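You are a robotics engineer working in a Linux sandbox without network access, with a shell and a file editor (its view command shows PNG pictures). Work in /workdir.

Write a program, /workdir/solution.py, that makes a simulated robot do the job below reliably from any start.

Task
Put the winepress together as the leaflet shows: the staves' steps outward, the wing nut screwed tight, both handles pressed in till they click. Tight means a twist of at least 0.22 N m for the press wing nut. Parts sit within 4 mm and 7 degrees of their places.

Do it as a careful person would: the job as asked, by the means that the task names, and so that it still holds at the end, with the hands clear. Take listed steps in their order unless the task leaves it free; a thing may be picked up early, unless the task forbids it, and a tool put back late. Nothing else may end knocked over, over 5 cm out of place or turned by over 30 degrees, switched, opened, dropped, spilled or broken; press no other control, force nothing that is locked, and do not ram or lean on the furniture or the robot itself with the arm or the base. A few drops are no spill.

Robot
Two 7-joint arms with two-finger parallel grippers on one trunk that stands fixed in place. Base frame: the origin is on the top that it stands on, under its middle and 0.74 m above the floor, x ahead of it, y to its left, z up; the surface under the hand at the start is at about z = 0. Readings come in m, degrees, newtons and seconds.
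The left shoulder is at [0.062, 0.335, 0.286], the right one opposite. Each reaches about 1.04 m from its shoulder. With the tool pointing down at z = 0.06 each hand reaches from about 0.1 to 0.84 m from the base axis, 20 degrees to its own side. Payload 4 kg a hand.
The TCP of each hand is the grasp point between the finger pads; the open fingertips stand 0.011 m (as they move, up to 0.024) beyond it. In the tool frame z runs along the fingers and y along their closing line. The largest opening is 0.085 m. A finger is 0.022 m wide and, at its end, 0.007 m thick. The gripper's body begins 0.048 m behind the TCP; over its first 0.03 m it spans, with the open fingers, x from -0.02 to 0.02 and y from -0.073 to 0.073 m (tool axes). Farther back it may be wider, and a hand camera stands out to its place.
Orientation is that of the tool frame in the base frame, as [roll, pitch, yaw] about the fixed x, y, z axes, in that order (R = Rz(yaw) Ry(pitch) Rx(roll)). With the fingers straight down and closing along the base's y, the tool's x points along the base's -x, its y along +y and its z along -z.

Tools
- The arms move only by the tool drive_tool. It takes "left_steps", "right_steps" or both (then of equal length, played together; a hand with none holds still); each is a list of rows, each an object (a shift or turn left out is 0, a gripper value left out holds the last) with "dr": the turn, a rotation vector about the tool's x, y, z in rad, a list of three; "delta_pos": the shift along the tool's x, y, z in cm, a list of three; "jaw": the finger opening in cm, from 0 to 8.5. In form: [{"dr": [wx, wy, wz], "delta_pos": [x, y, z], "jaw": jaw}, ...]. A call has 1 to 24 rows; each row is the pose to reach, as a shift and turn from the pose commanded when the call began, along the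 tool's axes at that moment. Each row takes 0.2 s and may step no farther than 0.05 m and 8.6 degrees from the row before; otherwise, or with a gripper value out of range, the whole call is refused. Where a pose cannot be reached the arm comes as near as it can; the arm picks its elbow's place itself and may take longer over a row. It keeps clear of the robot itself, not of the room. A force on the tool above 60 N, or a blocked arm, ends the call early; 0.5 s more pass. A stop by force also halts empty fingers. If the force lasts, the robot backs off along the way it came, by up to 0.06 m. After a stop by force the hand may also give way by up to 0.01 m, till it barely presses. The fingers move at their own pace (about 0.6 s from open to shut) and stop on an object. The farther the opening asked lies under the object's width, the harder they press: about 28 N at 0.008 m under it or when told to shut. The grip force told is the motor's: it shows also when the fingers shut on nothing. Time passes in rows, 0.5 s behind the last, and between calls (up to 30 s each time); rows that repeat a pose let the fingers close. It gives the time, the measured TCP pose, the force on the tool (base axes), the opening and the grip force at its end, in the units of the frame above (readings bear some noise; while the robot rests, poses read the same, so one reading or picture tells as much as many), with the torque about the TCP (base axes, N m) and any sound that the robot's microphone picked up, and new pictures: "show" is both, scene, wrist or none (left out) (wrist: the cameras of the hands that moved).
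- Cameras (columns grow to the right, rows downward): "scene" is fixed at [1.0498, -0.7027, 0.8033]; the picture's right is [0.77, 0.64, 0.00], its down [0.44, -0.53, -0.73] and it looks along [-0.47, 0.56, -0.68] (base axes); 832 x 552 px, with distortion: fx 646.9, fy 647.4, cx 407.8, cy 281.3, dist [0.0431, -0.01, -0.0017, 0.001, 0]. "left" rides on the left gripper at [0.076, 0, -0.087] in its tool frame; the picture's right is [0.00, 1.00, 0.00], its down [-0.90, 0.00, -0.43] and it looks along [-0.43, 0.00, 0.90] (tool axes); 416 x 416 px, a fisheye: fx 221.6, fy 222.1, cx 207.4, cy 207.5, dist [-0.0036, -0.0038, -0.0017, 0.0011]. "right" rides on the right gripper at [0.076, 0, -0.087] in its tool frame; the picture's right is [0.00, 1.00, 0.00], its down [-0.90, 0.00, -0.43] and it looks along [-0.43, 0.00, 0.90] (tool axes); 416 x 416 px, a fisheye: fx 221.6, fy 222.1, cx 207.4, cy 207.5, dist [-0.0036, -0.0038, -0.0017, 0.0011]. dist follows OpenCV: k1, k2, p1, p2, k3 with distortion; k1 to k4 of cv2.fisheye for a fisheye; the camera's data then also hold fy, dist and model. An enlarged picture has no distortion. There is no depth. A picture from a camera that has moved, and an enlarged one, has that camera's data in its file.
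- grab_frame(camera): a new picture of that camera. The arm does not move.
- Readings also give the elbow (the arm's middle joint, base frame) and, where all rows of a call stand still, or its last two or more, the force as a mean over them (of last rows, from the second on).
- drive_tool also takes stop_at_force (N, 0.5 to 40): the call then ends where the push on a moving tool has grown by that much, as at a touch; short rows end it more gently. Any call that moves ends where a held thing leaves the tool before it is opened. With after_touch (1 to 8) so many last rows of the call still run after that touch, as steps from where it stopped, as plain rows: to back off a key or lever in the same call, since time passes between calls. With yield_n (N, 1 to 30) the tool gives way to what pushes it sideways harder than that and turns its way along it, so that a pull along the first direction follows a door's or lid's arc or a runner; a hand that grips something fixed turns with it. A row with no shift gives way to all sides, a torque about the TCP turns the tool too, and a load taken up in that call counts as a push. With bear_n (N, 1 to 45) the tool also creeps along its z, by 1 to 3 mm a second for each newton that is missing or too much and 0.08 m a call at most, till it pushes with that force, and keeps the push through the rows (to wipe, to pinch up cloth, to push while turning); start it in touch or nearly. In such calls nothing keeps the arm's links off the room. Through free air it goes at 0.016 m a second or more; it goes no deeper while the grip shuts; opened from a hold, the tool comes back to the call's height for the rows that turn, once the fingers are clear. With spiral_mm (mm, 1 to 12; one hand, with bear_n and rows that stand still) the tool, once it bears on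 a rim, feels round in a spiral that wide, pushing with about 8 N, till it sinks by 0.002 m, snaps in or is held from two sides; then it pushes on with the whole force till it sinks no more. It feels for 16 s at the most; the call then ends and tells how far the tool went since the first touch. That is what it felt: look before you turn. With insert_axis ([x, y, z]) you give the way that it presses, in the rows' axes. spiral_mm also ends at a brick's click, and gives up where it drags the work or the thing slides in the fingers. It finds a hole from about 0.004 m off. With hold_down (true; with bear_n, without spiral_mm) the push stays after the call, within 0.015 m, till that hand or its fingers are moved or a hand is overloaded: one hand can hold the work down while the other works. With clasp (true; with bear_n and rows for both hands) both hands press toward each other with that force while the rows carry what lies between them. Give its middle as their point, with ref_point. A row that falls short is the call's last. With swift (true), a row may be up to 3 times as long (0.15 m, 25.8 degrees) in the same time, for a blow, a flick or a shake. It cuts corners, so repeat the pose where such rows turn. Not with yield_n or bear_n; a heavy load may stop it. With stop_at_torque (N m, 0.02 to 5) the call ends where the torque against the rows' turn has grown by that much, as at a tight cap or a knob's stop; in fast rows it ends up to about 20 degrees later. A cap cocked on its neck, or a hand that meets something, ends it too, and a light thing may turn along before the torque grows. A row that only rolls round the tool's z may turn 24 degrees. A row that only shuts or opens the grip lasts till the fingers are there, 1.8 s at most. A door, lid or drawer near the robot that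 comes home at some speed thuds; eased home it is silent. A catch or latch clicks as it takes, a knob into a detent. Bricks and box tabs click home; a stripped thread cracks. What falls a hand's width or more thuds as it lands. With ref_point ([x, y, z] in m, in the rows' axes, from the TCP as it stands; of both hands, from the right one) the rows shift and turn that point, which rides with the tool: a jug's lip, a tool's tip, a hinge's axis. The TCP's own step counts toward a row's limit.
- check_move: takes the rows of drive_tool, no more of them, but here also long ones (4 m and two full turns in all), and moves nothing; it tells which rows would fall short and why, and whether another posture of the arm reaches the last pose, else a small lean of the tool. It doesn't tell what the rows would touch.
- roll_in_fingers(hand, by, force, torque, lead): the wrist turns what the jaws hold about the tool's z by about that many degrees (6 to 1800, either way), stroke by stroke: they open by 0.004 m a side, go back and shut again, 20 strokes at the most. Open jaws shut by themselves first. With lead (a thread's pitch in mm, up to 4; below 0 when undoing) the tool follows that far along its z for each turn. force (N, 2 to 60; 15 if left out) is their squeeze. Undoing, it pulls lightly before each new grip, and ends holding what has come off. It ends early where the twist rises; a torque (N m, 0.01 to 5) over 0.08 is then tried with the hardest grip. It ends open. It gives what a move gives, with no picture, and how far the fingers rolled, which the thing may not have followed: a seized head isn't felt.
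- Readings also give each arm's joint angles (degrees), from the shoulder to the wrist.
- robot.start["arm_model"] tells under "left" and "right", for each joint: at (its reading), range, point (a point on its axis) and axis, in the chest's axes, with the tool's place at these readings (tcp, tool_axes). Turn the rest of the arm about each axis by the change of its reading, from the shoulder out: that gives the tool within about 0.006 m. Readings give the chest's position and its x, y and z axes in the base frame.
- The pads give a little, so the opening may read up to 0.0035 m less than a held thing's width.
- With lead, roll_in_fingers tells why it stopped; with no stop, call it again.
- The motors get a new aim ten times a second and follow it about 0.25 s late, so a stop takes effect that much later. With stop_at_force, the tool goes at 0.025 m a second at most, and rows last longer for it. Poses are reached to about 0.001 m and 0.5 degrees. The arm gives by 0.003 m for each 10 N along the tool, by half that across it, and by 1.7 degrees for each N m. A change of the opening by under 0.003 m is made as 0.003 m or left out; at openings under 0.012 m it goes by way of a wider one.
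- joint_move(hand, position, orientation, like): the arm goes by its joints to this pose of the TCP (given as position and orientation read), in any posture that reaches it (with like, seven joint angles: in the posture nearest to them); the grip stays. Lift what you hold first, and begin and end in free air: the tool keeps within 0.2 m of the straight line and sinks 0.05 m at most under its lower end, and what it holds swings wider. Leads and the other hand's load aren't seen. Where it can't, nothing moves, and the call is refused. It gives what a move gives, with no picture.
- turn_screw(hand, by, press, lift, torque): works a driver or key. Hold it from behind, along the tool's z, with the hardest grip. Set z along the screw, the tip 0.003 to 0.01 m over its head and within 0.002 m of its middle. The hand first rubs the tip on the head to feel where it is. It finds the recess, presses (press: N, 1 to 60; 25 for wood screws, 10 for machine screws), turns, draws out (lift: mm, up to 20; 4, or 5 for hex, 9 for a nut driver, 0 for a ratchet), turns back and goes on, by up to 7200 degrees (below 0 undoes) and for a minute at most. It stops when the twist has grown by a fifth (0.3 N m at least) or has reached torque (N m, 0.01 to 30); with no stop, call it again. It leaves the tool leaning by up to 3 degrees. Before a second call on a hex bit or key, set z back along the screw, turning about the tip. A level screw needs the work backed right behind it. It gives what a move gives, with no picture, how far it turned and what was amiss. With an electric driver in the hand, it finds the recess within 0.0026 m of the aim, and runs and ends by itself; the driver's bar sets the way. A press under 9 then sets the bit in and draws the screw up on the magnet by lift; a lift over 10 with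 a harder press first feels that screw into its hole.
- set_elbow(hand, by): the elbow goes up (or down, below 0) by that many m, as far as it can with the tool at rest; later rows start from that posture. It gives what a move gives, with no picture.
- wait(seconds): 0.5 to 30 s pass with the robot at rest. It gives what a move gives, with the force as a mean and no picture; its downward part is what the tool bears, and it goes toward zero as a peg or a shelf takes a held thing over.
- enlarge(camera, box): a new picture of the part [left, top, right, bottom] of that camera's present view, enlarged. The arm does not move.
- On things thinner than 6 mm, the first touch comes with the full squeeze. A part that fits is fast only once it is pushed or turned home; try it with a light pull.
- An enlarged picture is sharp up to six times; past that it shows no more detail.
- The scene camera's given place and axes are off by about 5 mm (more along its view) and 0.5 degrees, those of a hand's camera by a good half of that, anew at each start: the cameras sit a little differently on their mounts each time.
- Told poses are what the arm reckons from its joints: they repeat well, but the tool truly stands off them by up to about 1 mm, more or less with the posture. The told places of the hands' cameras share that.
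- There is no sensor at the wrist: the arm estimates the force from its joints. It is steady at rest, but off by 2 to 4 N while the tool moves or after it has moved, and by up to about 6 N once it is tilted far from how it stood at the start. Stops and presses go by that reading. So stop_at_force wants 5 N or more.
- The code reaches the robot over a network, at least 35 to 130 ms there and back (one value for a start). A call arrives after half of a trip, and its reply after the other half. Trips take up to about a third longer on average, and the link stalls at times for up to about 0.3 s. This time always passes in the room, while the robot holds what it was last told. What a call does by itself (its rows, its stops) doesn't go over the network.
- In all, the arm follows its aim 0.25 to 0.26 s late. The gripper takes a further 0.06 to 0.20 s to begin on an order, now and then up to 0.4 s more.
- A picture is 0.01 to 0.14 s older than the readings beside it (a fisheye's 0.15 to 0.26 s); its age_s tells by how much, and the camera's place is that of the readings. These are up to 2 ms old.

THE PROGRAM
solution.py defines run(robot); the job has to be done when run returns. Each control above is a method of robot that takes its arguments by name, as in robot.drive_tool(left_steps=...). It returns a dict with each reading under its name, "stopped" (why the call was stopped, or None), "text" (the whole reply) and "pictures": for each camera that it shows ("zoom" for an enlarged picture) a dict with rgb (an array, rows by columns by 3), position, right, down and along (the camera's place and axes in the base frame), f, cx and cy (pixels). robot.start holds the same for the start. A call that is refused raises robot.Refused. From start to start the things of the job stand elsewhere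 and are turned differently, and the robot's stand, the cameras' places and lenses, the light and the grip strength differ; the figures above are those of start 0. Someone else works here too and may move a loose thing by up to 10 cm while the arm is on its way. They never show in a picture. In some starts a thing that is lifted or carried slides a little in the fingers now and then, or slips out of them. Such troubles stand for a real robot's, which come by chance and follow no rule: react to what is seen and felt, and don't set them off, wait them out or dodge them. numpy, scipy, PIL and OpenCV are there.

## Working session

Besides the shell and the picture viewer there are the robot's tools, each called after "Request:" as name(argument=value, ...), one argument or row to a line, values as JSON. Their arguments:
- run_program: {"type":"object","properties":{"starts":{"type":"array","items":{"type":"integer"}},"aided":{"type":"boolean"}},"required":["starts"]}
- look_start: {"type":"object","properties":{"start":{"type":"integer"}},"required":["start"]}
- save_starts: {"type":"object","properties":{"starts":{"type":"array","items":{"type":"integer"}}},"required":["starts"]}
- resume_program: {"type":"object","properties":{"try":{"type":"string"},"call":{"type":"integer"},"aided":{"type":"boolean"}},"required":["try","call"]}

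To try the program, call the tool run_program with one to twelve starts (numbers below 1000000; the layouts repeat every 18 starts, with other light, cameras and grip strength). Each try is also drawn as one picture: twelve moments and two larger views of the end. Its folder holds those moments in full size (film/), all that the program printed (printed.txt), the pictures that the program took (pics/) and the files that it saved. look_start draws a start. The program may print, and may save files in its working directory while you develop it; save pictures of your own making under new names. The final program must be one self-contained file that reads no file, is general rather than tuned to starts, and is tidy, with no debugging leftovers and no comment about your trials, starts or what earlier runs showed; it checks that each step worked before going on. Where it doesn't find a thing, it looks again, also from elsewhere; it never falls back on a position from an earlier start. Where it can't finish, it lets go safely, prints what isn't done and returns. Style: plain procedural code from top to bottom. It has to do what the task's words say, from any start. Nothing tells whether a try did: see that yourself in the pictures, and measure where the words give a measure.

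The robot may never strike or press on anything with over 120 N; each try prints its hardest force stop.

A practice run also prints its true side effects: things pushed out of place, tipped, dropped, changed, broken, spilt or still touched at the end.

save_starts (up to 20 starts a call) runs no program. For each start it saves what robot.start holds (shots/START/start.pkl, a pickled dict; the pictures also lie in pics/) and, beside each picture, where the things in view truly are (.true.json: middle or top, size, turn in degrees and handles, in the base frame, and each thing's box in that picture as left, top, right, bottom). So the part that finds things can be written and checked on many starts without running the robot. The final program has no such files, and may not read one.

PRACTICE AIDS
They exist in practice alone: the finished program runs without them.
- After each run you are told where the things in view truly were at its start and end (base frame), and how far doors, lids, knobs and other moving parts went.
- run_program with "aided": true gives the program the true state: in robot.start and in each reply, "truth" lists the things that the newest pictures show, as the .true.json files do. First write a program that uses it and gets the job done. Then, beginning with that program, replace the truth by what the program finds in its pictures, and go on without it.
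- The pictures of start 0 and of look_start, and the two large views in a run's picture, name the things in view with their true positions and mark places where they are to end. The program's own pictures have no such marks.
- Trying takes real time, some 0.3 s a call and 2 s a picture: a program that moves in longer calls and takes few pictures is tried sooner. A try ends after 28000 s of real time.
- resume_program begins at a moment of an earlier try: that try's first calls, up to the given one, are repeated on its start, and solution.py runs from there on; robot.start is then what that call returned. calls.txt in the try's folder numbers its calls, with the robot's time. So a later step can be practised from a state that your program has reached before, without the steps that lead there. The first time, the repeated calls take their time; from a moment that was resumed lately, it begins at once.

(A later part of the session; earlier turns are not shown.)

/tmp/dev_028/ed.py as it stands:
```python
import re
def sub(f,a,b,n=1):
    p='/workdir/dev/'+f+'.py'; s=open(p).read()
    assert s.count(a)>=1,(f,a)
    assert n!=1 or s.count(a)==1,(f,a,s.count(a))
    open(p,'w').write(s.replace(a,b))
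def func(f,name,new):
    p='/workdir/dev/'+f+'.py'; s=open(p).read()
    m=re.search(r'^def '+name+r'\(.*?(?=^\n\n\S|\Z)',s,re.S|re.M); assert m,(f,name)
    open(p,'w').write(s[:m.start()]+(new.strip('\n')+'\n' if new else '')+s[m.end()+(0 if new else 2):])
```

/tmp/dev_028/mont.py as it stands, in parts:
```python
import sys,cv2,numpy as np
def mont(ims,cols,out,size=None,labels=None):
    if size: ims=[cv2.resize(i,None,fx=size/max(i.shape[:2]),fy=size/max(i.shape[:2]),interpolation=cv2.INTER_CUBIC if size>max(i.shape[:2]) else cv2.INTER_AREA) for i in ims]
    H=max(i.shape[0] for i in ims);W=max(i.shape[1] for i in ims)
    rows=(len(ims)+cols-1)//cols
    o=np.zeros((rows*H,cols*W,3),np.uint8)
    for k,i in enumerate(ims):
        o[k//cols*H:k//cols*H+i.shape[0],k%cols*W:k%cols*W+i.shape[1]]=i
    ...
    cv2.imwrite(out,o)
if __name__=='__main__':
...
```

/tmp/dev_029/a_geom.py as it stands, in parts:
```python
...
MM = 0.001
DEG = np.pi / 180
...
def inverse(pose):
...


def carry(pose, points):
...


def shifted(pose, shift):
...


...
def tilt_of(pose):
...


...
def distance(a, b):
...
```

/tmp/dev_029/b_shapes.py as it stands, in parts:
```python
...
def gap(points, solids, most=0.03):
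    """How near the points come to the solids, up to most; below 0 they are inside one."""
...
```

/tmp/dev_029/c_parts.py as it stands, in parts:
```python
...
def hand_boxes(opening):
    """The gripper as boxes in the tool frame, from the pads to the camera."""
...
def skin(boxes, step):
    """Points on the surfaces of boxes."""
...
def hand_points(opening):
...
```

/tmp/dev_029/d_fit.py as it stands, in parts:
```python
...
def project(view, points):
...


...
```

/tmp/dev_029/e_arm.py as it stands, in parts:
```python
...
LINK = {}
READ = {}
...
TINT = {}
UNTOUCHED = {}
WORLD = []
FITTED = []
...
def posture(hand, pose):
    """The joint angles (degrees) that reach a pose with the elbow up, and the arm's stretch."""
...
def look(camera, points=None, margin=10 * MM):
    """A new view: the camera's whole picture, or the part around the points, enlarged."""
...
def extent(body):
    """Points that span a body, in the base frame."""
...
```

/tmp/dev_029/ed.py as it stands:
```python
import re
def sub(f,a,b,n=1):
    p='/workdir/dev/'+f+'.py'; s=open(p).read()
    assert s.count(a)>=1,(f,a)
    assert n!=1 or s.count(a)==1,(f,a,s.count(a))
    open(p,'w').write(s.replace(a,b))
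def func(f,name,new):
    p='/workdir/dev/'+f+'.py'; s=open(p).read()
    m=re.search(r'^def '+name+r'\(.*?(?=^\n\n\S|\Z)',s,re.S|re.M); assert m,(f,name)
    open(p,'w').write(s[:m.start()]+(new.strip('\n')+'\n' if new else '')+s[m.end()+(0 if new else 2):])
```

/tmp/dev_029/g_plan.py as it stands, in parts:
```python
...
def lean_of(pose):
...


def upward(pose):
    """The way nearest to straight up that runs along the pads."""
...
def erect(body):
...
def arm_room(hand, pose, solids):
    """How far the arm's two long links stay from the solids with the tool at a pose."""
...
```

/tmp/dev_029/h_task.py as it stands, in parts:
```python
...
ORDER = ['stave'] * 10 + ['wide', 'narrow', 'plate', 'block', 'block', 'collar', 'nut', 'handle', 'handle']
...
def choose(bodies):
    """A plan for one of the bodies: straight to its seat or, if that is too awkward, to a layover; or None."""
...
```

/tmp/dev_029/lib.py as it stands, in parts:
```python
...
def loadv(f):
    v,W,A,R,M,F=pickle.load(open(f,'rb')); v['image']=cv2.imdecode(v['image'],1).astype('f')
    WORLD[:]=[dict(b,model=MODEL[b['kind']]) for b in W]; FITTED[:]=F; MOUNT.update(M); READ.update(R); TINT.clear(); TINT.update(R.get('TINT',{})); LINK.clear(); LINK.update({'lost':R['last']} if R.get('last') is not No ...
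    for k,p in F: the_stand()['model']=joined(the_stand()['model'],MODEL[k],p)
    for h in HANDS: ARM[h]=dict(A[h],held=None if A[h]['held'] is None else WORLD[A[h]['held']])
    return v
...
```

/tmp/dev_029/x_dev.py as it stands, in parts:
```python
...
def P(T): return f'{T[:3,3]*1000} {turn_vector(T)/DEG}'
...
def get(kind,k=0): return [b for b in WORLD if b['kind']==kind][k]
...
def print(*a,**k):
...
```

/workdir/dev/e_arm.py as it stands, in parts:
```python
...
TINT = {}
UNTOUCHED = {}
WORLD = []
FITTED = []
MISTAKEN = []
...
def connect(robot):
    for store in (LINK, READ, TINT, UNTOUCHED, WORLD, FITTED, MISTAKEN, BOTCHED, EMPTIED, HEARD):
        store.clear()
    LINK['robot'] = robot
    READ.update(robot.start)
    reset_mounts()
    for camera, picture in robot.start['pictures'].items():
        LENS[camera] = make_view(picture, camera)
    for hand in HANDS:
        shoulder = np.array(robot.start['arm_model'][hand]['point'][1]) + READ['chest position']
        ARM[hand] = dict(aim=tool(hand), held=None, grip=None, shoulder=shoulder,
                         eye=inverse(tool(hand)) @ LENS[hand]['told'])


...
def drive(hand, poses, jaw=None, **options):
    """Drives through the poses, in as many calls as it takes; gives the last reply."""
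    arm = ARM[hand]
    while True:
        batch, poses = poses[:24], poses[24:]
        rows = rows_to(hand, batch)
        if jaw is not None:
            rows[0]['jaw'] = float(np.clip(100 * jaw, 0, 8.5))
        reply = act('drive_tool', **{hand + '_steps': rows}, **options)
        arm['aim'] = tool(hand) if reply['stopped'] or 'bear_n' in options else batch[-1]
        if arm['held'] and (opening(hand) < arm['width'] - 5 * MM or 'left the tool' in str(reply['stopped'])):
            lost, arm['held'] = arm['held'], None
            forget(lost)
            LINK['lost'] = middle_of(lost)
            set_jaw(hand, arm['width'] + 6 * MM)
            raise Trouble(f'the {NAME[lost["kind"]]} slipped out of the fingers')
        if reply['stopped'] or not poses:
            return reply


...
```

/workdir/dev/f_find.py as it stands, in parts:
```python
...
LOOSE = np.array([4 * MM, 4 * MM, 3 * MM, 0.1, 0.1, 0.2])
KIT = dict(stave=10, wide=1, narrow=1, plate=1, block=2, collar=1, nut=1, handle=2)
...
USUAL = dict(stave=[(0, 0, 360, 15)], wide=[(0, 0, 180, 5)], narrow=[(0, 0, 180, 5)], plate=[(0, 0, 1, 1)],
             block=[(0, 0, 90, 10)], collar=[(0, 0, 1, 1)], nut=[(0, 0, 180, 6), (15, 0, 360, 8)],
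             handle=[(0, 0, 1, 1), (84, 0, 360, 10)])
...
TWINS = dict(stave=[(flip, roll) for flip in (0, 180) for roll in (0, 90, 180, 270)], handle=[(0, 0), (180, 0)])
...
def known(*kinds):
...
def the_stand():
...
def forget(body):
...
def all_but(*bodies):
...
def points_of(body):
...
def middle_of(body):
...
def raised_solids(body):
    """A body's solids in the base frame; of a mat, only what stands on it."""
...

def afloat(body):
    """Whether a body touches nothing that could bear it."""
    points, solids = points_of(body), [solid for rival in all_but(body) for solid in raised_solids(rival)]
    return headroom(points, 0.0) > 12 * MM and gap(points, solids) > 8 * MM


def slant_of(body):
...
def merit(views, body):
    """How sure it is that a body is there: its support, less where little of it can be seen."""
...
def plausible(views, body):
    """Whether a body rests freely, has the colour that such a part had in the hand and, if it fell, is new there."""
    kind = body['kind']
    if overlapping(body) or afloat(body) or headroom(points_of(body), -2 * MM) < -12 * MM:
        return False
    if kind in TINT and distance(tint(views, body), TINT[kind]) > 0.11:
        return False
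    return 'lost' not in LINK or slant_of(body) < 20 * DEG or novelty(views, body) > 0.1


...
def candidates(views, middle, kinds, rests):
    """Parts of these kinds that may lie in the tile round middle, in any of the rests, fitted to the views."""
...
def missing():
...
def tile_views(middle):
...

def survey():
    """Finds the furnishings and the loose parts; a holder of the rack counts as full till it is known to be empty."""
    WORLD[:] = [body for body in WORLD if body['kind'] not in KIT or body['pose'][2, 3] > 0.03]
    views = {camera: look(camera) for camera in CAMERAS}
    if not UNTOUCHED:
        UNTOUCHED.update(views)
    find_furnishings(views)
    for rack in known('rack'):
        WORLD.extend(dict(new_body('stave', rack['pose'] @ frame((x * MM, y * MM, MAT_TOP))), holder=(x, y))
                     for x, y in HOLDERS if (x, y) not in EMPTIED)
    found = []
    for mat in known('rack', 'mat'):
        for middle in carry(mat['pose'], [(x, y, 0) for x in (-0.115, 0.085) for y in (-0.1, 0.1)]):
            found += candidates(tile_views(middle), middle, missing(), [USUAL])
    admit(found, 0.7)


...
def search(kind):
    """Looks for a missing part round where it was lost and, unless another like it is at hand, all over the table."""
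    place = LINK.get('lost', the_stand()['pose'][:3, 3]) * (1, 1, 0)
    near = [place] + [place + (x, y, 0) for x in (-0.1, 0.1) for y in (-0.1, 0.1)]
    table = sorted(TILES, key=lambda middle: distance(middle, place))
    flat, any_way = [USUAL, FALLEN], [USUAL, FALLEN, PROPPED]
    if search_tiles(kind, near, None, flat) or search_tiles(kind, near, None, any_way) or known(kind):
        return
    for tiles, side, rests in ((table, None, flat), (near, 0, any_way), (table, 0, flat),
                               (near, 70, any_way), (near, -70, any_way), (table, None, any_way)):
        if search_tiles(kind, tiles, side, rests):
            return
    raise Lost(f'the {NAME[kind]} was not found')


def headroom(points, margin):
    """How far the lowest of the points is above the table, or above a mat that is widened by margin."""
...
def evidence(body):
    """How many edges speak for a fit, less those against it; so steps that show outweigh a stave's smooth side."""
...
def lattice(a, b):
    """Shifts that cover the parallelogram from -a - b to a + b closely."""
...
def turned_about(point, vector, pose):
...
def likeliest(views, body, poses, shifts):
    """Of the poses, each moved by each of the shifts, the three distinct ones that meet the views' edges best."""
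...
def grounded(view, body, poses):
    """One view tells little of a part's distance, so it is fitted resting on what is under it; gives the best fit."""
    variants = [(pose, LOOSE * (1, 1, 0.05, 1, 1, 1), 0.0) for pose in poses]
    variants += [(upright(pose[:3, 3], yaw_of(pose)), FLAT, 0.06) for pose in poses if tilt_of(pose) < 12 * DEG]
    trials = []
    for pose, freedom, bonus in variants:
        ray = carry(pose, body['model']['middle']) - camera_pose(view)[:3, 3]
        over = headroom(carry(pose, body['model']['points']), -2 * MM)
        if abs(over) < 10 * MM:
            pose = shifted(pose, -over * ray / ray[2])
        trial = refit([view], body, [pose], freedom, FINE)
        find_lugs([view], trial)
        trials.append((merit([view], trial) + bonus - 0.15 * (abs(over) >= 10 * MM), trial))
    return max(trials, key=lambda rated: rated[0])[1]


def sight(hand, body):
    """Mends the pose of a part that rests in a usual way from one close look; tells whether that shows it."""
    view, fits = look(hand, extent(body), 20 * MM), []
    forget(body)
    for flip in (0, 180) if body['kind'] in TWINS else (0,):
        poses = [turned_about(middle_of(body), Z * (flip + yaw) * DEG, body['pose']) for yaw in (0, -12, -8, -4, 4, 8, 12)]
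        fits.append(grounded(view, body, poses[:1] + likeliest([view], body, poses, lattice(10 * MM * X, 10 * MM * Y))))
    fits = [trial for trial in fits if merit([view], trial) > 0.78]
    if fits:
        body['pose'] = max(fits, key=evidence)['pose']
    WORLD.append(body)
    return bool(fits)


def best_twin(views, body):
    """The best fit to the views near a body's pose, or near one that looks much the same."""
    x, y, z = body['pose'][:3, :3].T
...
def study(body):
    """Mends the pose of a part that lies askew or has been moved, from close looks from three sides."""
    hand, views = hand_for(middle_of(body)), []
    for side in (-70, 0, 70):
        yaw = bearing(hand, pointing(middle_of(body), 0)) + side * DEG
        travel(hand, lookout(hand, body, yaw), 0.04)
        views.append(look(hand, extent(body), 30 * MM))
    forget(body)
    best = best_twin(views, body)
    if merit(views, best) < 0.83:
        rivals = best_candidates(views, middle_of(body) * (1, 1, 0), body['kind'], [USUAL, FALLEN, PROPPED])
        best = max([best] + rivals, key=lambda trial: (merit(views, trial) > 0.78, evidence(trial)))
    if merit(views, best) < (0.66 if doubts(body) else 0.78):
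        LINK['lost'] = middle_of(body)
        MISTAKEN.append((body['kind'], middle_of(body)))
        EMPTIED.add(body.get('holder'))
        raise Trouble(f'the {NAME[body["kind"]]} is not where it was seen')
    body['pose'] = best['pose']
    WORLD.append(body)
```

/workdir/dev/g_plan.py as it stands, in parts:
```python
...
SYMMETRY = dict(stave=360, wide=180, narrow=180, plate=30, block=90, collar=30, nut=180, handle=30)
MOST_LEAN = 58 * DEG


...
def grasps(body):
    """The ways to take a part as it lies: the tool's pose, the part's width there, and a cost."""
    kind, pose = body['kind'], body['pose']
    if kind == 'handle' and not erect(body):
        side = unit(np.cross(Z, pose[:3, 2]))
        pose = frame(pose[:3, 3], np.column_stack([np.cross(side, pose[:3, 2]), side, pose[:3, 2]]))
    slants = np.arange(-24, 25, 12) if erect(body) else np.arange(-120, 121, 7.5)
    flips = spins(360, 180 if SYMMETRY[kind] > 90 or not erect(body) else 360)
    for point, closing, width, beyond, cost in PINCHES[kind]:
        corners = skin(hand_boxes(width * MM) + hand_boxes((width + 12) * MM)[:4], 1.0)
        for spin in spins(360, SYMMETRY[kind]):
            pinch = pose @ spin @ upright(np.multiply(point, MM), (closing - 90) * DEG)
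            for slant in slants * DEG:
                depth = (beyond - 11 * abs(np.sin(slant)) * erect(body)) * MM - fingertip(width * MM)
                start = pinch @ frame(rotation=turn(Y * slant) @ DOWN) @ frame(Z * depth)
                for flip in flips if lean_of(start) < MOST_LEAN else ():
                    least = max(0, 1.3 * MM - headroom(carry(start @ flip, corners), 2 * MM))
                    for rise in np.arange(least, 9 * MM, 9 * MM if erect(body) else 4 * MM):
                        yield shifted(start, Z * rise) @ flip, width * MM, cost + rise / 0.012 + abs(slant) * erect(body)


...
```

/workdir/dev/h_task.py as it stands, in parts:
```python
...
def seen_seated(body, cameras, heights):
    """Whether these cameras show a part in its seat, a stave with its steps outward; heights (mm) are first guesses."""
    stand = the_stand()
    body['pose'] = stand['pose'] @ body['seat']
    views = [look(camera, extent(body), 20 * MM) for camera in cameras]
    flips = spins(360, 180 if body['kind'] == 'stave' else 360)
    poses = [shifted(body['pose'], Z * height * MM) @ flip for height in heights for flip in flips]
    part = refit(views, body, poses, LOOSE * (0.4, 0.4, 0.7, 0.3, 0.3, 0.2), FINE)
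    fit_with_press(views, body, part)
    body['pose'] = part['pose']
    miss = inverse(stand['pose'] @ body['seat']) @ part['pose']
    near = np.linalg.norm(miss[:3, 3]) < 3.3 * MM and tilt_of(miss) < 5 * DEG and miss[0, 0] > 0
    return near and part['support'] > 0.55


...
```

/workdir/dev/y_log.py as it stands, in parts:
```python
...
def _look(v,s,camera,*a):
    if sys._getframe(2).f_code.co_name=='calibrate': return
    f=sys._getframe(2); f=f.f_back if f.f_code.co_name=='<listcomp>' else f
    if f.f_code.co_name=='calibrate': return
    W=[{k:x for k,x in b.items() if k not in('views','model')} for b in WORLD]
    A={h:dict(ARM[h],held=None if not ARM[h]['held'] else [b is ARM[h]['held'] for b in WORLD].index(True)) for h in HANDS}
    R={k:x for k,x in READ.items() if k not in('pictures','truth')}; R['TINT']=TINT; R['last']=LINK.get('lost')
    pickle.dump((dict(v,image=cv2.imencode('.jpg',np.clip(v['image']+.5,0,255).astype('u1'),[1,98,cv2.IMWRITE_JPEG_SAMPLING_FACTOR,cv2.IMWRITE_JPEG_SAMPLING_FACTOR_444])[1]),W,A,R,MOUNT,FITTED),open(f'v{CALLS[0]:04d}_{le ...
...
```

View /workdir/pics/m.png

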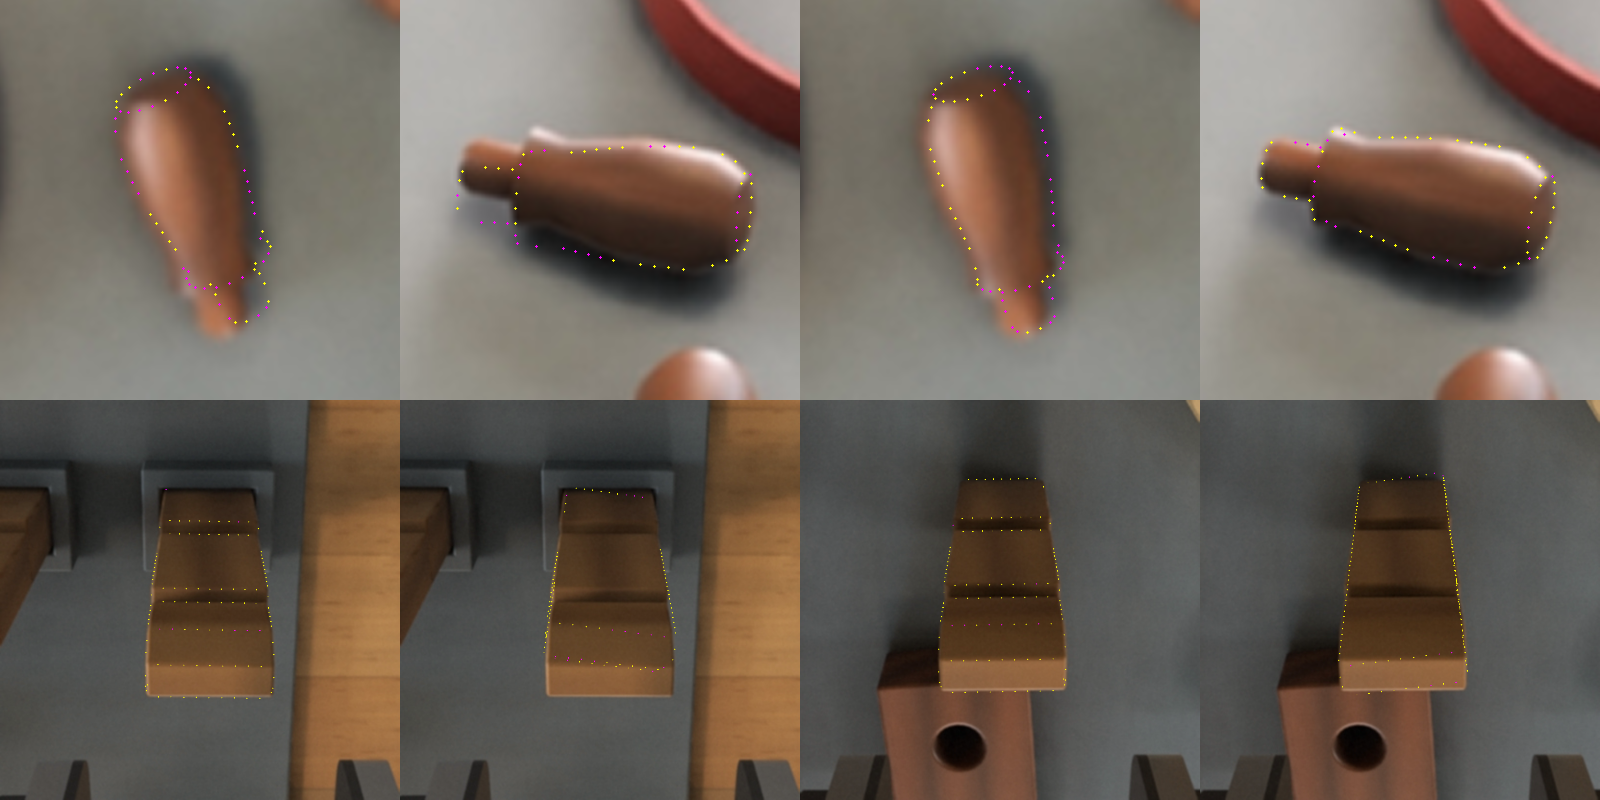

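```bash
cd /workdir; cat > /tmp/e4.py <<'E'
exec(open('/workdir/dev/ed.py').read())
sub('e_arm',"UNTOUCHED = {}\n","UNTOUCHED = {}\nLOST = {}\n")
sub('e_arm',"(LINK, READ, TINT, UNTOUCHED, WORLD,","(LINK, READ, TINT, UNTOUCHED, LOST, WORLD,")
sub('e_arm',"LINK['lost'] = middle_of(lost)","LOST[lost['kind']] = middle_of(lost)")
sub('f_find',"return 'lost' not in LINK or slant_of","return kind not in LOST or slant_of")
sub('f_find',"""        LINK['lost'] = middle_of(body)
""","""        if body.get('merit', 1) > 0.9:
            LOST[body['kind']] = middle_of(body)
""")
func('f_find','afloat','''def afloat(body):
    """Whether a body touches nothing that could bear it."""
    bearers = all_but(body, *known('leaflet', 'tub'))
    solids = [solid for bearer in bearers for solid in raised_solids(bearer)]
    return headroom(points_of(body), 0.0) > 12 * MM and gap(points_of(body), solids) > 8 * MM
''')
sub('f_find','''def survey():''','''def mat_tiles():
    return [carry(mat['pose'], (x, y, 0)) for mat in known('mat', 'rack') for x in (-0.115, 0.085) for y in (-0.1, 0.1)]


def survey():''')
sub('f_find','''    for mat in known('rack', 'mat'):
        for middle in carry(mat['pose'], [(x, y, 0) for x in (-0.115, 0.085) for y in (-0.1, 0.1)]):
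            found += candidates(tile_views(middle), middle, missing(), [USUAL])
''','''    for middle in mat_tiles():
        found += candidates(tile_views(middle), middle, missing(), [USUAL])
''')
sub('f_find','''    """Looks for a missing part round where it was lost and, unless another like it is at hand, all over the table."""
    place = LINK.get('lost', the_stand()['pose'][:3, 3]) * (1, 1, 0)
    near = [place] + [place + (x, y, 0) for x in (-0.1, 0.1) for y in (-0.1, 0.1)]
''','''    """Looks for a missing part where it was lost, or on the mats; unless another like it is at hand, also all over."""
    place = LOST.get(kind, the_stand()['pose'][:3, 3]) * (1, 1, 0)
    around = [place] + [place + (x, y, 0) for x in (-0.1, 0.1) for y in (-0.1, 0.1)]
    near = around if kind in LOST else mat_tiles()
''')
sub('f_find','''    variants = [(pose, LOOSE * (1, 1, 0.05, 1, 1, 1), 0.0) for pose in poses]
''','''    variants = [(pose, LOOSE * (1, 1, 0.05, 1, 1, 1), 0.0) for pose in poses if body['kind'] != 'stave']
''')
sub('g_plan','''MOST_LEAN = 58 * DEG
''','''# A thin part slips away unless the fingertips come right down beside it.
SHALLOW_COST = dict(collar=12)
MOST_LEAN = 58 * DEG
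''')
sub('g_plan','''                        yield shifted(start, Z * rise) @ flip, width * MM, cost + rise / 0.012 + abs(slant) * erect(body)
''','''                        shallow = (rise / 0.012 + abs(slant)) * SHALLOW_COST.get(kind, 1) if erect(body) else rise / 0.012
                        yield shifted(start, Z * rise) @ flip, width * MM, cost + shallow
''')
sub('h_task','''    near = np.linalg.norm(miss[:3, 3]) < 3.3 * MM and tilt_of(miss) < 5 * DEG and miss[0, 0] > 0
    return near and part['support'] > 0.55''','''    near = np.linalg.norm(miss[:3, 3]) < (5.5 if body['kind'] == 'handle' else 3.3) * MM
    return near and tilt_of(miss) < 5 * DEG and miss[0, 0] > 0 and part['support'] > 0.55''')
sub('y_log',"R['last']=LINK.get('lost')","R['LOST']=LOST")
sub('lib',"LINK.update({'lost':R['last']} if R.get('last') is not None else {})","LOST.clear(); LOST.update(R.get('LOST') or ({k:R['last'] for k in KIT} if R.get('last') is not None else {}))")
E
python3 /tmp/e4.py; grep -n "lost" dev/z_drop.py; cat > /tmp/r7.py <<'E'
exec(open('/workdir/dev/lib.py').read())
import glob
out=[]
for d in sorted(glob.glob(sys.argv[1])):
    row=[]
    for f in sorted(glob.glob(d+'/v*_?_sight_*')):
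        v=loadv(f)
        if not known('stave'): continue
        body=min(known('stave'),key=lambda b:distance(project(v,middle_of(b)),v['c'])); forget(body)
        if tilt_of(body['pose'])>8*DEG: continue
        e=[]
        for flip in (0,180):
            poses = [turned_about(middle_of(body), Z * (flip + yaw) * DEG, body['pose']) for yaw in (0, -12, -8, -4, 4, 8, 12)]
            t=grounded(v, body, poses[:1] + likeliest([v], body, poses, lattice(10 * MM * X, 10 * MM * Y)))
            e.append((evidence(t),merit([v],t)))
        row.append(f"{e[0][0]-e[1][0]:.0f}({e[0][1]:.2f},{e[1][1]:.2f}){'' if 'holder' in body else '*'}")
    print(d[5:],' '.join(row),flush=True)
E
export OMP_NUM_THREADS=1 OPENBLAS_NUM_THREADS=1; python3 /tmp/r7.py 'runs/030*' > /tmp/a.txt & python3 /tmp/r7.py 'runs/02[89]*'; wait; cat /tmp/a.txt
```

```text
17:                lost=arm['held']; act('drive_tool',**{hand+'_steps':rows}); arm['aim']=tool(hand); arm['held']=None
18:                forget(lost); LINK['lost']=middle_of(lost); print('DROP',k,lost['kind'],_tag(),middle_of(lost)*1000,'low',round(points_of(lost)[:,2].min()*1000),'r',round(distance(middle_of(lost)[:2],the_stand()['pose'][:2,3])*1000))
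27:        m=LINK['lost']*(1,1,0); v=tile_views(m)
028_start11 36(0.95,0.76) 28(0.89,0.74) 43(0.90,0.65) 41(0.95,0.64) 86(0.95,0.49)* 32(0.92,0.75) 75(0.99,0.60)*
028_start12 104(0.94,0.55) 80(1.00,0.58)* 85(0.91,0.53) 25(0.96,0.79) 71(0.97,0.68) 72(0.97,0.59)* 66(0.93,0.62) 76(1.00,0.60)*
028_start14 44(0.96,0.66) 94(0.97,0.50)* 28(0.91,0.74) 58(0.87,0.57)* 50(0.90,0.66) 94(0.99,0.48)* 30(0.94,0.74) 46(0.99,0.72)*
028_start15 33(0.95,0.73) 76(0.93,0.52)* 15(0.94,0.83)
029_start1 29(0.97,0.78) 32(0.93,0.74) 45(0.95,0.73) 84(0.90,0.58) 32(0.93,0.74) 89(0.93,0.54) 23(0.92,0.79) 100(0.94,0.49) 25(0.84,0.73) 88(0.94,0.55) 85(0.98,0.52)*
029_start6 34(0.93,0.73) 29(0.97,0.74) 33(0.91,0.67) 73(0.92,0.56) 21(0.95,0.82) 95(0.98,0.58)* 49(0.90,0.63) 37(0.92,0.72) 81(0.93,0.55) 33(0.91,0.68) 72(0.92,0.55)
029_start8 44(0.97,0.71) 21(0.95,0.81) 71(0.95,0.65) 26(0.96,0.79) 97(0.93,0.54) 15(0.94,0.83) 96(0.91,0.55) 83(0.99,0.61)* 60(0.93,0.64) 106(0.95,0.56) 59(0.93,0.62)
029_start9 20(0.80,0.75) 28(0.94,0.79) 85(0.95,0.59)* 71(0.89,0.60) 81(0.97,0.58) 70(0.90,0.55) 40(0.97,0.76) 68(0.94,0.57) 50(0.95,0.69) 52(0.87,0.63) 91(0.95,0.66)
030_start18 43(0.96,0.77) 38(0.99,0.82) 49(0.94,0.72) 72(0.94,0.65) 72(0.90,0.64) 77(0.95,0.63) 86(0.93,0.62) 76(0.95,0.65) 72(0.91,0.62) 78(0.99,0.68)
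030_start20 6(0.93,0.83) 28(0.96,0.74) 13(0.93,0.79) 37(0.80,0.61) 46(0.92,0.65) 77(0.88,0.55) -6(0.91,0.84) 59(0.89,0.57) 58(0.91,0.59) 59(0.91,0.57)
030_start22 24(0.92,0.85) 33(0.93,0.80)* 89(0.98,0.55)* 39(0.94,0.68) 56(0.96,0.63) 41(0.91,0.70) 60(0.96,0.63) 72(0.91,0.56) 66(0.92,0.62) 74(0.91,0.54) 67(0.93,0.63) 67(0.90,0.57)
030_start29 38(0.92,0.73) 21(0.92,0.80) 75(0.95,0.58) 46(0.92,0.68) 50(0.91,0.63) 23(0.92,0.79) 78(0.95,0.59) 73(0.95,0.59) 59(0.95,0.61) 46(0.94,0.63)
030_start30 30(0.90,0.72) 31(0.92,0.72) 7(0.90,0.82) 47(0.92,0.69) 28(0.92,0.73) 87(0.91,0.55) 9(0.85,0.78) 78(0.92,0.61) 66(0.92,0.61) 89(0.93,0.57)
030_start32 4(0.91,0.81) 50(0.96,0.75) 60(0.95,0.58) 37(0.98,0.77) 78(0.94,0.51) 52(0.96,0.72) 58(0.90,0.57) 72(0.99,0.58)* 41(0.96,0.77) 43(0.95,0.66) 61(1.00,0.64)
030_start33 47(0.92,0.65) 56(0.94,0.70) 23(0.93,0.83) 89(0.98,0.61) 90(0.95,0.59) 51(0.95,0.68) 76(0.92,0.64) 50(0.93,0.72) 69(0.93,0.67) 72(0.94,0.69)
030_start34 46(0.88,0.69) 48(0.93,0.70) 42(0.91,0.69) 50(0.88,0.67) 75(0.93,0.62) 74(0.91,0.58) 29(0.90,0.68) 74(0.91,0.59) 77(0.95,0.57) 79(0.93,0.58)
```

```bash
cd /workdir; cat > /tmp/e5.py <<'E'
exec(open('/workdir/dev/ed.py').read())
func('f_find','sight','''def sight(hand, body):
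    """Mends the pose of a part that rests in a usual way from one close look; tells whether that shows it."""
    view, fits = look(hand, extent(body), 20 * MM), []
    forget(body)
    shifts = lattice(10 * MM * X, 10 * MM * Y)
    for flip in (0, 180) if body['kind'] in TWINS else (0,):
        poses = [turned_about(middle_of(body), Z * (flip + yaw) * DEG, body['pose'])
                 for yaw in (0, -12, -8, -4, 4, 8, 12)]
        trial = grounded(view, body, poses[:1] + likeliest([view], body, poses, shifts))
        fits.append((merit([view], trial) - 0.02 * bool(flip), trial['pose']))
    best, pose = max(fits, key=lambda rated: rated[0])
    if best > 0.78:
        body['pose'] = pose
    WORLD.append(body)
    return best > 0.78
''')
sub('z_drop',"LINK['lost']=middle_of(lost)","LOST[lost['kind']]=middle_of(lost)")
sub('z_drop',"m=LINK['lost']*(1,1,0)","m=LOST[ORDER[len(FITTED)]]*(1,1,0)")
E
python3 /tmp/e5.py; cat > /tmp/r8.py <<'E'
exec(open('/workdir/dev/lib.py').read())
import glob
for f in sorted(glob.glob('runs/030*/v*_15_sight_*'))+sorted(glob.glob('runs/029*/v*_15_sight_*')):
    v=loadv(f); b=known('collar')[0]; b['pose']=grounded(v,b,[b['pose']])['pose']; p=choose([b]); 
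    print(f[5:22],middle_of(b)*1000,p['hand'],p['start'][:3,3]*1000,f"cost {p['cost']:.1f} lean {lean_of(p['start'])/DEG:.0f}",'layovers' in p)
E
python3 /tmp/r8.py; sed -n '/== 18 handle/,$p' runs/030_start32/log.txt | cut -c1-200;  ls runs/030_start32 | grep '^d.*_1[78]_sight'
```

```text
030_start18/v0443 [ 417.06 -289.26   12.5 ] right [ 417.06 -289.26   32.97] cost 0.8 lean 0 False
030_start20/v0455 [ 269.43 -275.79    4.5 ] left [ 269.43 -275.79   24.97] cost 2.9 lean 0 False
030_start22/v0498 [ 439.24 -214.32   12.5 ] right [ 439.24 -214.32   32.97] cost 1.0 lean 0 False
030_start29/v0434 [ 386.62 -294.68   12.5 ] right [ 386.62 -294.68   32.97] cost 1.1 lean 0 False
030_start30/v0435 [ 437.58 -249.81   12.5 ] right [ 437.58 -249.81   32.97] cost 0.7 lean 0 False
030_start32/v0503 [ 365.52 -241.48    4.5 ] right [ 365.52 -241.48   24.97] cost 1.2 lean 0 False
030_start32/v0517 [ 362.14 -238.66    4.5 ] right [ 362.14 -238.66   25.02] cost 1.2 lean 0 False
030_start32/v0531 [ 356.02 -240.56    4.5 ] right [ 356.02 -240.56   24.97] cost 1.2 lean 0 False
030_start32/v0564 [ 346.38 -238.86    4.5 ] right [ 346.38 -238.86   24.97] cost 1.4 lean 0 False
030_start33/v0438 [ 370.68 -298.42   12.5 ] right [ 370.68 -298.42   32.97] cost 1.2 lean 0 False
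030_start34/v0439 [ 367.15 -103.26   12.5 ] right [ 367.15 -103.26   32.97] cost 1.0 lean 0 False
029_start1/v0600_ [ 454.66 -278.11   12.5 ] right [ 454.66 -278.11   32.97] cost 0.6 lean 0 False
029_start1/v0621_ [ 461.08 -246.62   12.5 ] right [ 461.08 -246.62   32.97] cost 0.6 lean 0 False
029_start6/v0614_ [ 424.15 -289.9    12.5 ] right [ 424.15 -289.9    32.97] cost 0.7 lean 0 False
029_start8/v0548_ [ 401.3  -214.95   12.5 ] right [ 401.3  -214.95   32.97] cost 0.7 lean 0 False
029_start8/v0569_ [ 446.86 -138.49    4.5 ] right [ 446.86 -138.49   24.97] cost 0.7 lean 0 False
029_start8/v0583_ [ 446.97 -140.18    4.43] right [ 448.22 -137.86   27.79] cost 4.4 lean 7 False
029_start9/v0580_ [ 404.81 -262.62   12.5 ] right [ 404.81 -262.62   32.97] cost 0.9 lean 0 False
029_start9/v0602_ [ 448.73 -190.9     4.5 ] right [ 448.73 -190.9    24.97] cost 1.0 lean 0 False
029_start9/v0616_ [ 449.14 -191.53    4.5 ] right [ 449.14 -191.53   24.97] cost 1.0 lean 0 False
029_start9/v0649_ [ 440.43 -195.02    4.5 ] right [ 440.43 -195.02   24.97] cost 1.0 lean 0 False
== 18 handle [1197s #806 3476r]
  sight [1232s #809 3568r] True [-0.08  0.7   0.27] [ 0.08  0.12 -0.51] z 15.7 tilt 84 0.98
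  take [1232s #809 3570r] left [435.49 240.01  39.49] cost 3.6 crowd 0.7 lean 39,45 w 22 jaw 34 
      [1240s #813 3593r] lower l [436.4 238.2  59.2] F [ 1.7  2.2 -2.5] Tz -0.14 o 0.034 stopped in row 5 (left hand): the force on the tool changed by as much as was asked; the commanded pose now lie
Trying again: the fingers met something on their way to the handle.
  sight [1285s #822 3695r] True [ 0.85  0.13 -0.05] [-3.11  0.68  0.31] z 15.6 tilt 81 0.98
  take [1285s #822 3737r] left [438.81 250.53  37.34] cost 3.5 crowd 0.1 lean 1,2 w 22 jaw 34 RELAY
  watch [1322s #829 3792r] [ 0.13  0.1  -1.77] [ 0.    4.68 -0.26] st [0. 0.] 0.0 handle=0.93/107
  legs 96@102 96@191 211@235
  watch [1338s #840 3839r] [-1.56 -0.38  0.82] [-0.   -0.23 -0.02] st [0. 0.] 0.0 handle=0.93/103
  sight [1359s #850 3875r] True [-0.27  0.48 -0.44] [ 0.15  0.63 -0.24] z 15.7 tilt 84 0.93
  take [1359s #850 3876r] right [ 426.66 -142.99   36.24] cost 2.6 crowd 0.0 lean 31,52 w 22 jaw 34 
  watch [1369s #857 3893r] [-1.16  0.89 -0.38] [-0.07 -0.56 -0.14] st [0. 0.] 0.0 handle=0.91/61
  legs 100@158 149@229
  watch [1383s #865 3927r] [ 0.46 -2.28  0.06] [ 0.13 -0.72  0.29] st [0.34 0.17] 0.1 handle=0.91/86 stand=0.82/2734
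  watch [1385s #869 3934r] [-1.19  0.22 -0.94] [0.07 0.62 0.17] st [-1.63  0.79] -0.1 handle=0.91/109 stand=0.83/3065
  push [1389s #871 3951r] True [ 0.01 -0.43  0.05] F [-1.2  0.3  2.9] o 0.022 q [  88   55   42   71   22   65 -101]
  seat [1391s #875 3960r] True [ 0.05  0.02 -0.33] [ 0.28 -0.15  0.02] st [-0.23 -0.08] handle=0.91/73 stand=0.91/1383
      [1412s #888 4030r] press_handle l [508.7  86.  239.6] F [-3.3 -0.1 18.2] Tz -0.17 o 0.0 heard: snap
  pressed [1415s #890 4044r] {'heard', 'snap'}
END [1420s #893 4051r] 19 stand [484.06  46.5    0.  ] [ 0.    0.   84.16]
    stave r 54.8 z 36.8 tilt 0.6 yaw -36.6;    stave r 55.7 z 36.6 tilt 0.1 yaw -71.8;    stave r 55.3 z 36.9 tilt 0.3 yaw -0.1;    stave r 55.6 z 37.6 tilt 0.3 yaw -107.2;    stave r 55.6 z 37.2 tilt
d172_17_sight.jpg
d182_18_sight.jpg
d183_18_sight.jpg
d188_18_sight.jpg
```

```bash
cd /workdir; cat > /tmp/r9.py <<'E'
exec(open('/workdir/dev/lib.py').read())
import glob
f=sorted(glob.glob('runs/030_start32/v*_18_sight_*'))[0]
v=loadv(f); b=known('handle')[0]; 
globals()['look']=lambda *a:v
sight('left',b); p=choose([b]); print(P(p['start']),p['cost'],p['crowding'],p['jaw'],lean_of(p['start'])/DEG, p['start'][:3,:3])
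for h in (0,.01,.02,.025):
    pose=shifted(p['start'],h*upward(p['start'])); cloud=carry(pose,hand_points(p['jaw']))
    print(h,pose[:3,3]*1000,[(o['kind'],round(gap(cloud,raised_solids(o),.05)*1000,1),round(arm_room('left',pose,raised_solids(o))*1000)) for o in all_but(b)],posture('left',pose))
E
python3 /tmp/r9.py; grep -n "^81[0-5]\|^ *81[0-5]" runs/030_start32/calls.txt | cut -c1-400
```

```text
[435.49 240.01  39.49] [-91.63 113.73  32.69] 3.6329573273255664 0.6528911757279329 0.0335 39.26946527637842 [[-0.16 -0.98  0.13]
 [-0.76  0.21  0.62]
 [-0.63  0.   -0.77]]
0 [435.49 240.01  39.49] [('stand', np.float64(0.8), 11), ('mat', np.float64(7.5), 40), ('rack', 50.0, 40), ('leaflet', np.float64(28.3), 40), ('tub', 50.0, 40)] (array([ 40.7 ,  48.1 ,   0.  , 108.18,  43.47,  54.02,  25.93]), np.float64(0.4397035070753903))
0.01 [435.49 240.01  49.49] [('stand', np.float64(-0.3), 14), ('mat', np.float64(13.8), 40), ('rack', 50.0, 40), ('leaflet', np.float64(33.4), 40), ('tub', 50.0, 40)] (array([ 40.7 ,  46.79,   0.  , 108.19,  42.84,  54.96,  27.02]), np.float64(0.4396647615243983))
0.02 [435.49 240.01  59.49] [('stand', np.float64(0.7), 24), ('mat', np.float64(20.5), 40), ('rack', 50.0, 40), ('leaflet', np.float64(38.6), 40), ('tub', 50.0, 40)] (array([ 40.7 ,  45.5 ,   0.  , 108.15,  42.22,  55.94,  28.11]), np.float64(0.439853419809616))
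0.025 [435.49 240.01  64.49] [('stand', np.float64(0.7), 29), ('mat', np.float64(24.7), 40), ('rack', 50.0, 40), ('leaflet', np.float64(41.2), 40), ('tub', 50.0, 40)] (array([ 40.7 ,  44.86,   0.  , 108.11,  41.91,  56.44,  28.66]), np.float64(0.44003294775978813))
810:810 1235.4 s drive_tool
811:811 1237.4 s drive_tool
812:812 1238.6 s drive_tool
813:813 1240.3 s drive_tool
814:814 1242.9 s drive_tool
815:815 1247.7 s drive_tool
```

```bash
cd /workdir; cat >> /tmp/r9.py <<'E'
pose=shifted(p['start'],.02*upward(p['start']))
for k,bx in enumerate(hand_boxes(p['jaw'])):
    pts=carry(pose,skin([bx],.004)); g=gap(pts,raised_solids(the_stand()),.05); 
    if g<.02:
        q=min(pts[::3],key=lambda x:gap(x[None],raised_solids(the_stand()),.05)); print(k,round(g*1000,1),(q-the_stand()['pose'][:3,3])*1000,carry(inverse(pose),q)*1000)
E
python3 /tmp/r9.py | tail -4; cat /tmp/p1.py; grep -h "  take" runs/030*/log.txt | awk '{for(i=1;i<=NF;i++) if($i=="crowd") print $(i+1)}' | sort -n | uniq -c
```

```text
0.02 [435.49 240.01  59.49] [('stand', np.float64(0.7), 24), ('mat', np.float64(20.5), 40), ('rack', 50.0, 40), ('leaflet', np.float64(38.6), 40), ('tub', 50.0, 40)] (array([ 40.7 ,  45.5 ,   0.  , 108.15,  42.22,  55.94,  28.11]), np.float64(0.439853419809616))
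0.025 [435.49 240.01  64.49] [('stand', np.float64(0.7), 29), ('mat', np.float64(24.7), 40), ('rack', 50.0, 40), ('leaflet', np.float64(41.2), 40), ('tub', 50.0, 40)] (array([ 40.7 ,  44.86,   0.  , 108.11,  41.91,  56.44,  28.66]), np.float64(0.44003294775978813))
14 -4.4 [-44.49  25.77 126.06] [  84.    -41.09 -154.67]
15 10.4 [-66.06  66.95  58.76] [ 99.   -11.25 -80.  ]
exec(open('/workdir/dev/lib.py').read())
def setup(k):
    cal,whole,tiles,sp=tiles_data(k); w,m=pickle.load(open(f'/workdir/dev/world{k}.pkl','rb')); FITTED.clear()
    WORLD[:]=[dict(b,model=MODEL[b['kind']]) for b in w if b['kind']!='stave']
    r=known('rack')[0]; WORLD.extend(dict(new_body('stave', r['pose'] @ frame((x * MM, y * MM, MAT_TOP))),holder=(x,y)) for x, y in HOLDERS)
    for h in HANDS: ARM[h].update(aim=home(h),held=None)
def desc(p):
    h=p['hand']; e=p['goal']@inverse(p['grip'])
    return f"{h[0]}{p['cost']:.1f}"+(f"/L{lean_of(p['start'])/DEG:.0f},{lean_of(e)/DEG:.0f}" if lean_of(p['start'])+lean_of(e)>.1 else '')+(f"/w{p['width']*1000:.0f}" if p['body']['kind']=='stave' and p['width']>.012 else '')+('R' if 'layovers' in p else '')+(f"/c{p['crowding']:.1f}" if p['crowding']>.5 else '')
if __name__=='__main__':
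  for k in map(int,sys.argv[1:]):
    setup(k); t0=time.time(); out=[f"askew:{[b['kind'] for b in known(*KIT) if askew(b)]}"]
    for kind in ORDER:
        for n in range(3):
            try: p=choose(known(kind))
            except Trouble as t: out.append(str(t)); p=None; break
            if not p: out.append('NONE '+kind); break
            out.append((kind[:2] if kind!='stave' else '')+':'*(kind!='stave')+desc(p)); p['body']['pose']=p['goal']
            if 'layovers' not in p: break
        if not p: break
        st=the_stand(); place=inverse(st['pose'])@p['goal']
        if kind=='nut': place=upright(Z*NUT_SEAT,k*1.1)
        forget(p['body']); FITTED.append((kind,place)); st['model']=joined(st['model'],p['body']['model'],place)
    print(k,' '.join(out),round(time.time()-t0),flush=True)
    157 0.0
      2 0.1
      1 0.2
      1 0.3
      1 0.4
      1 0.7
```

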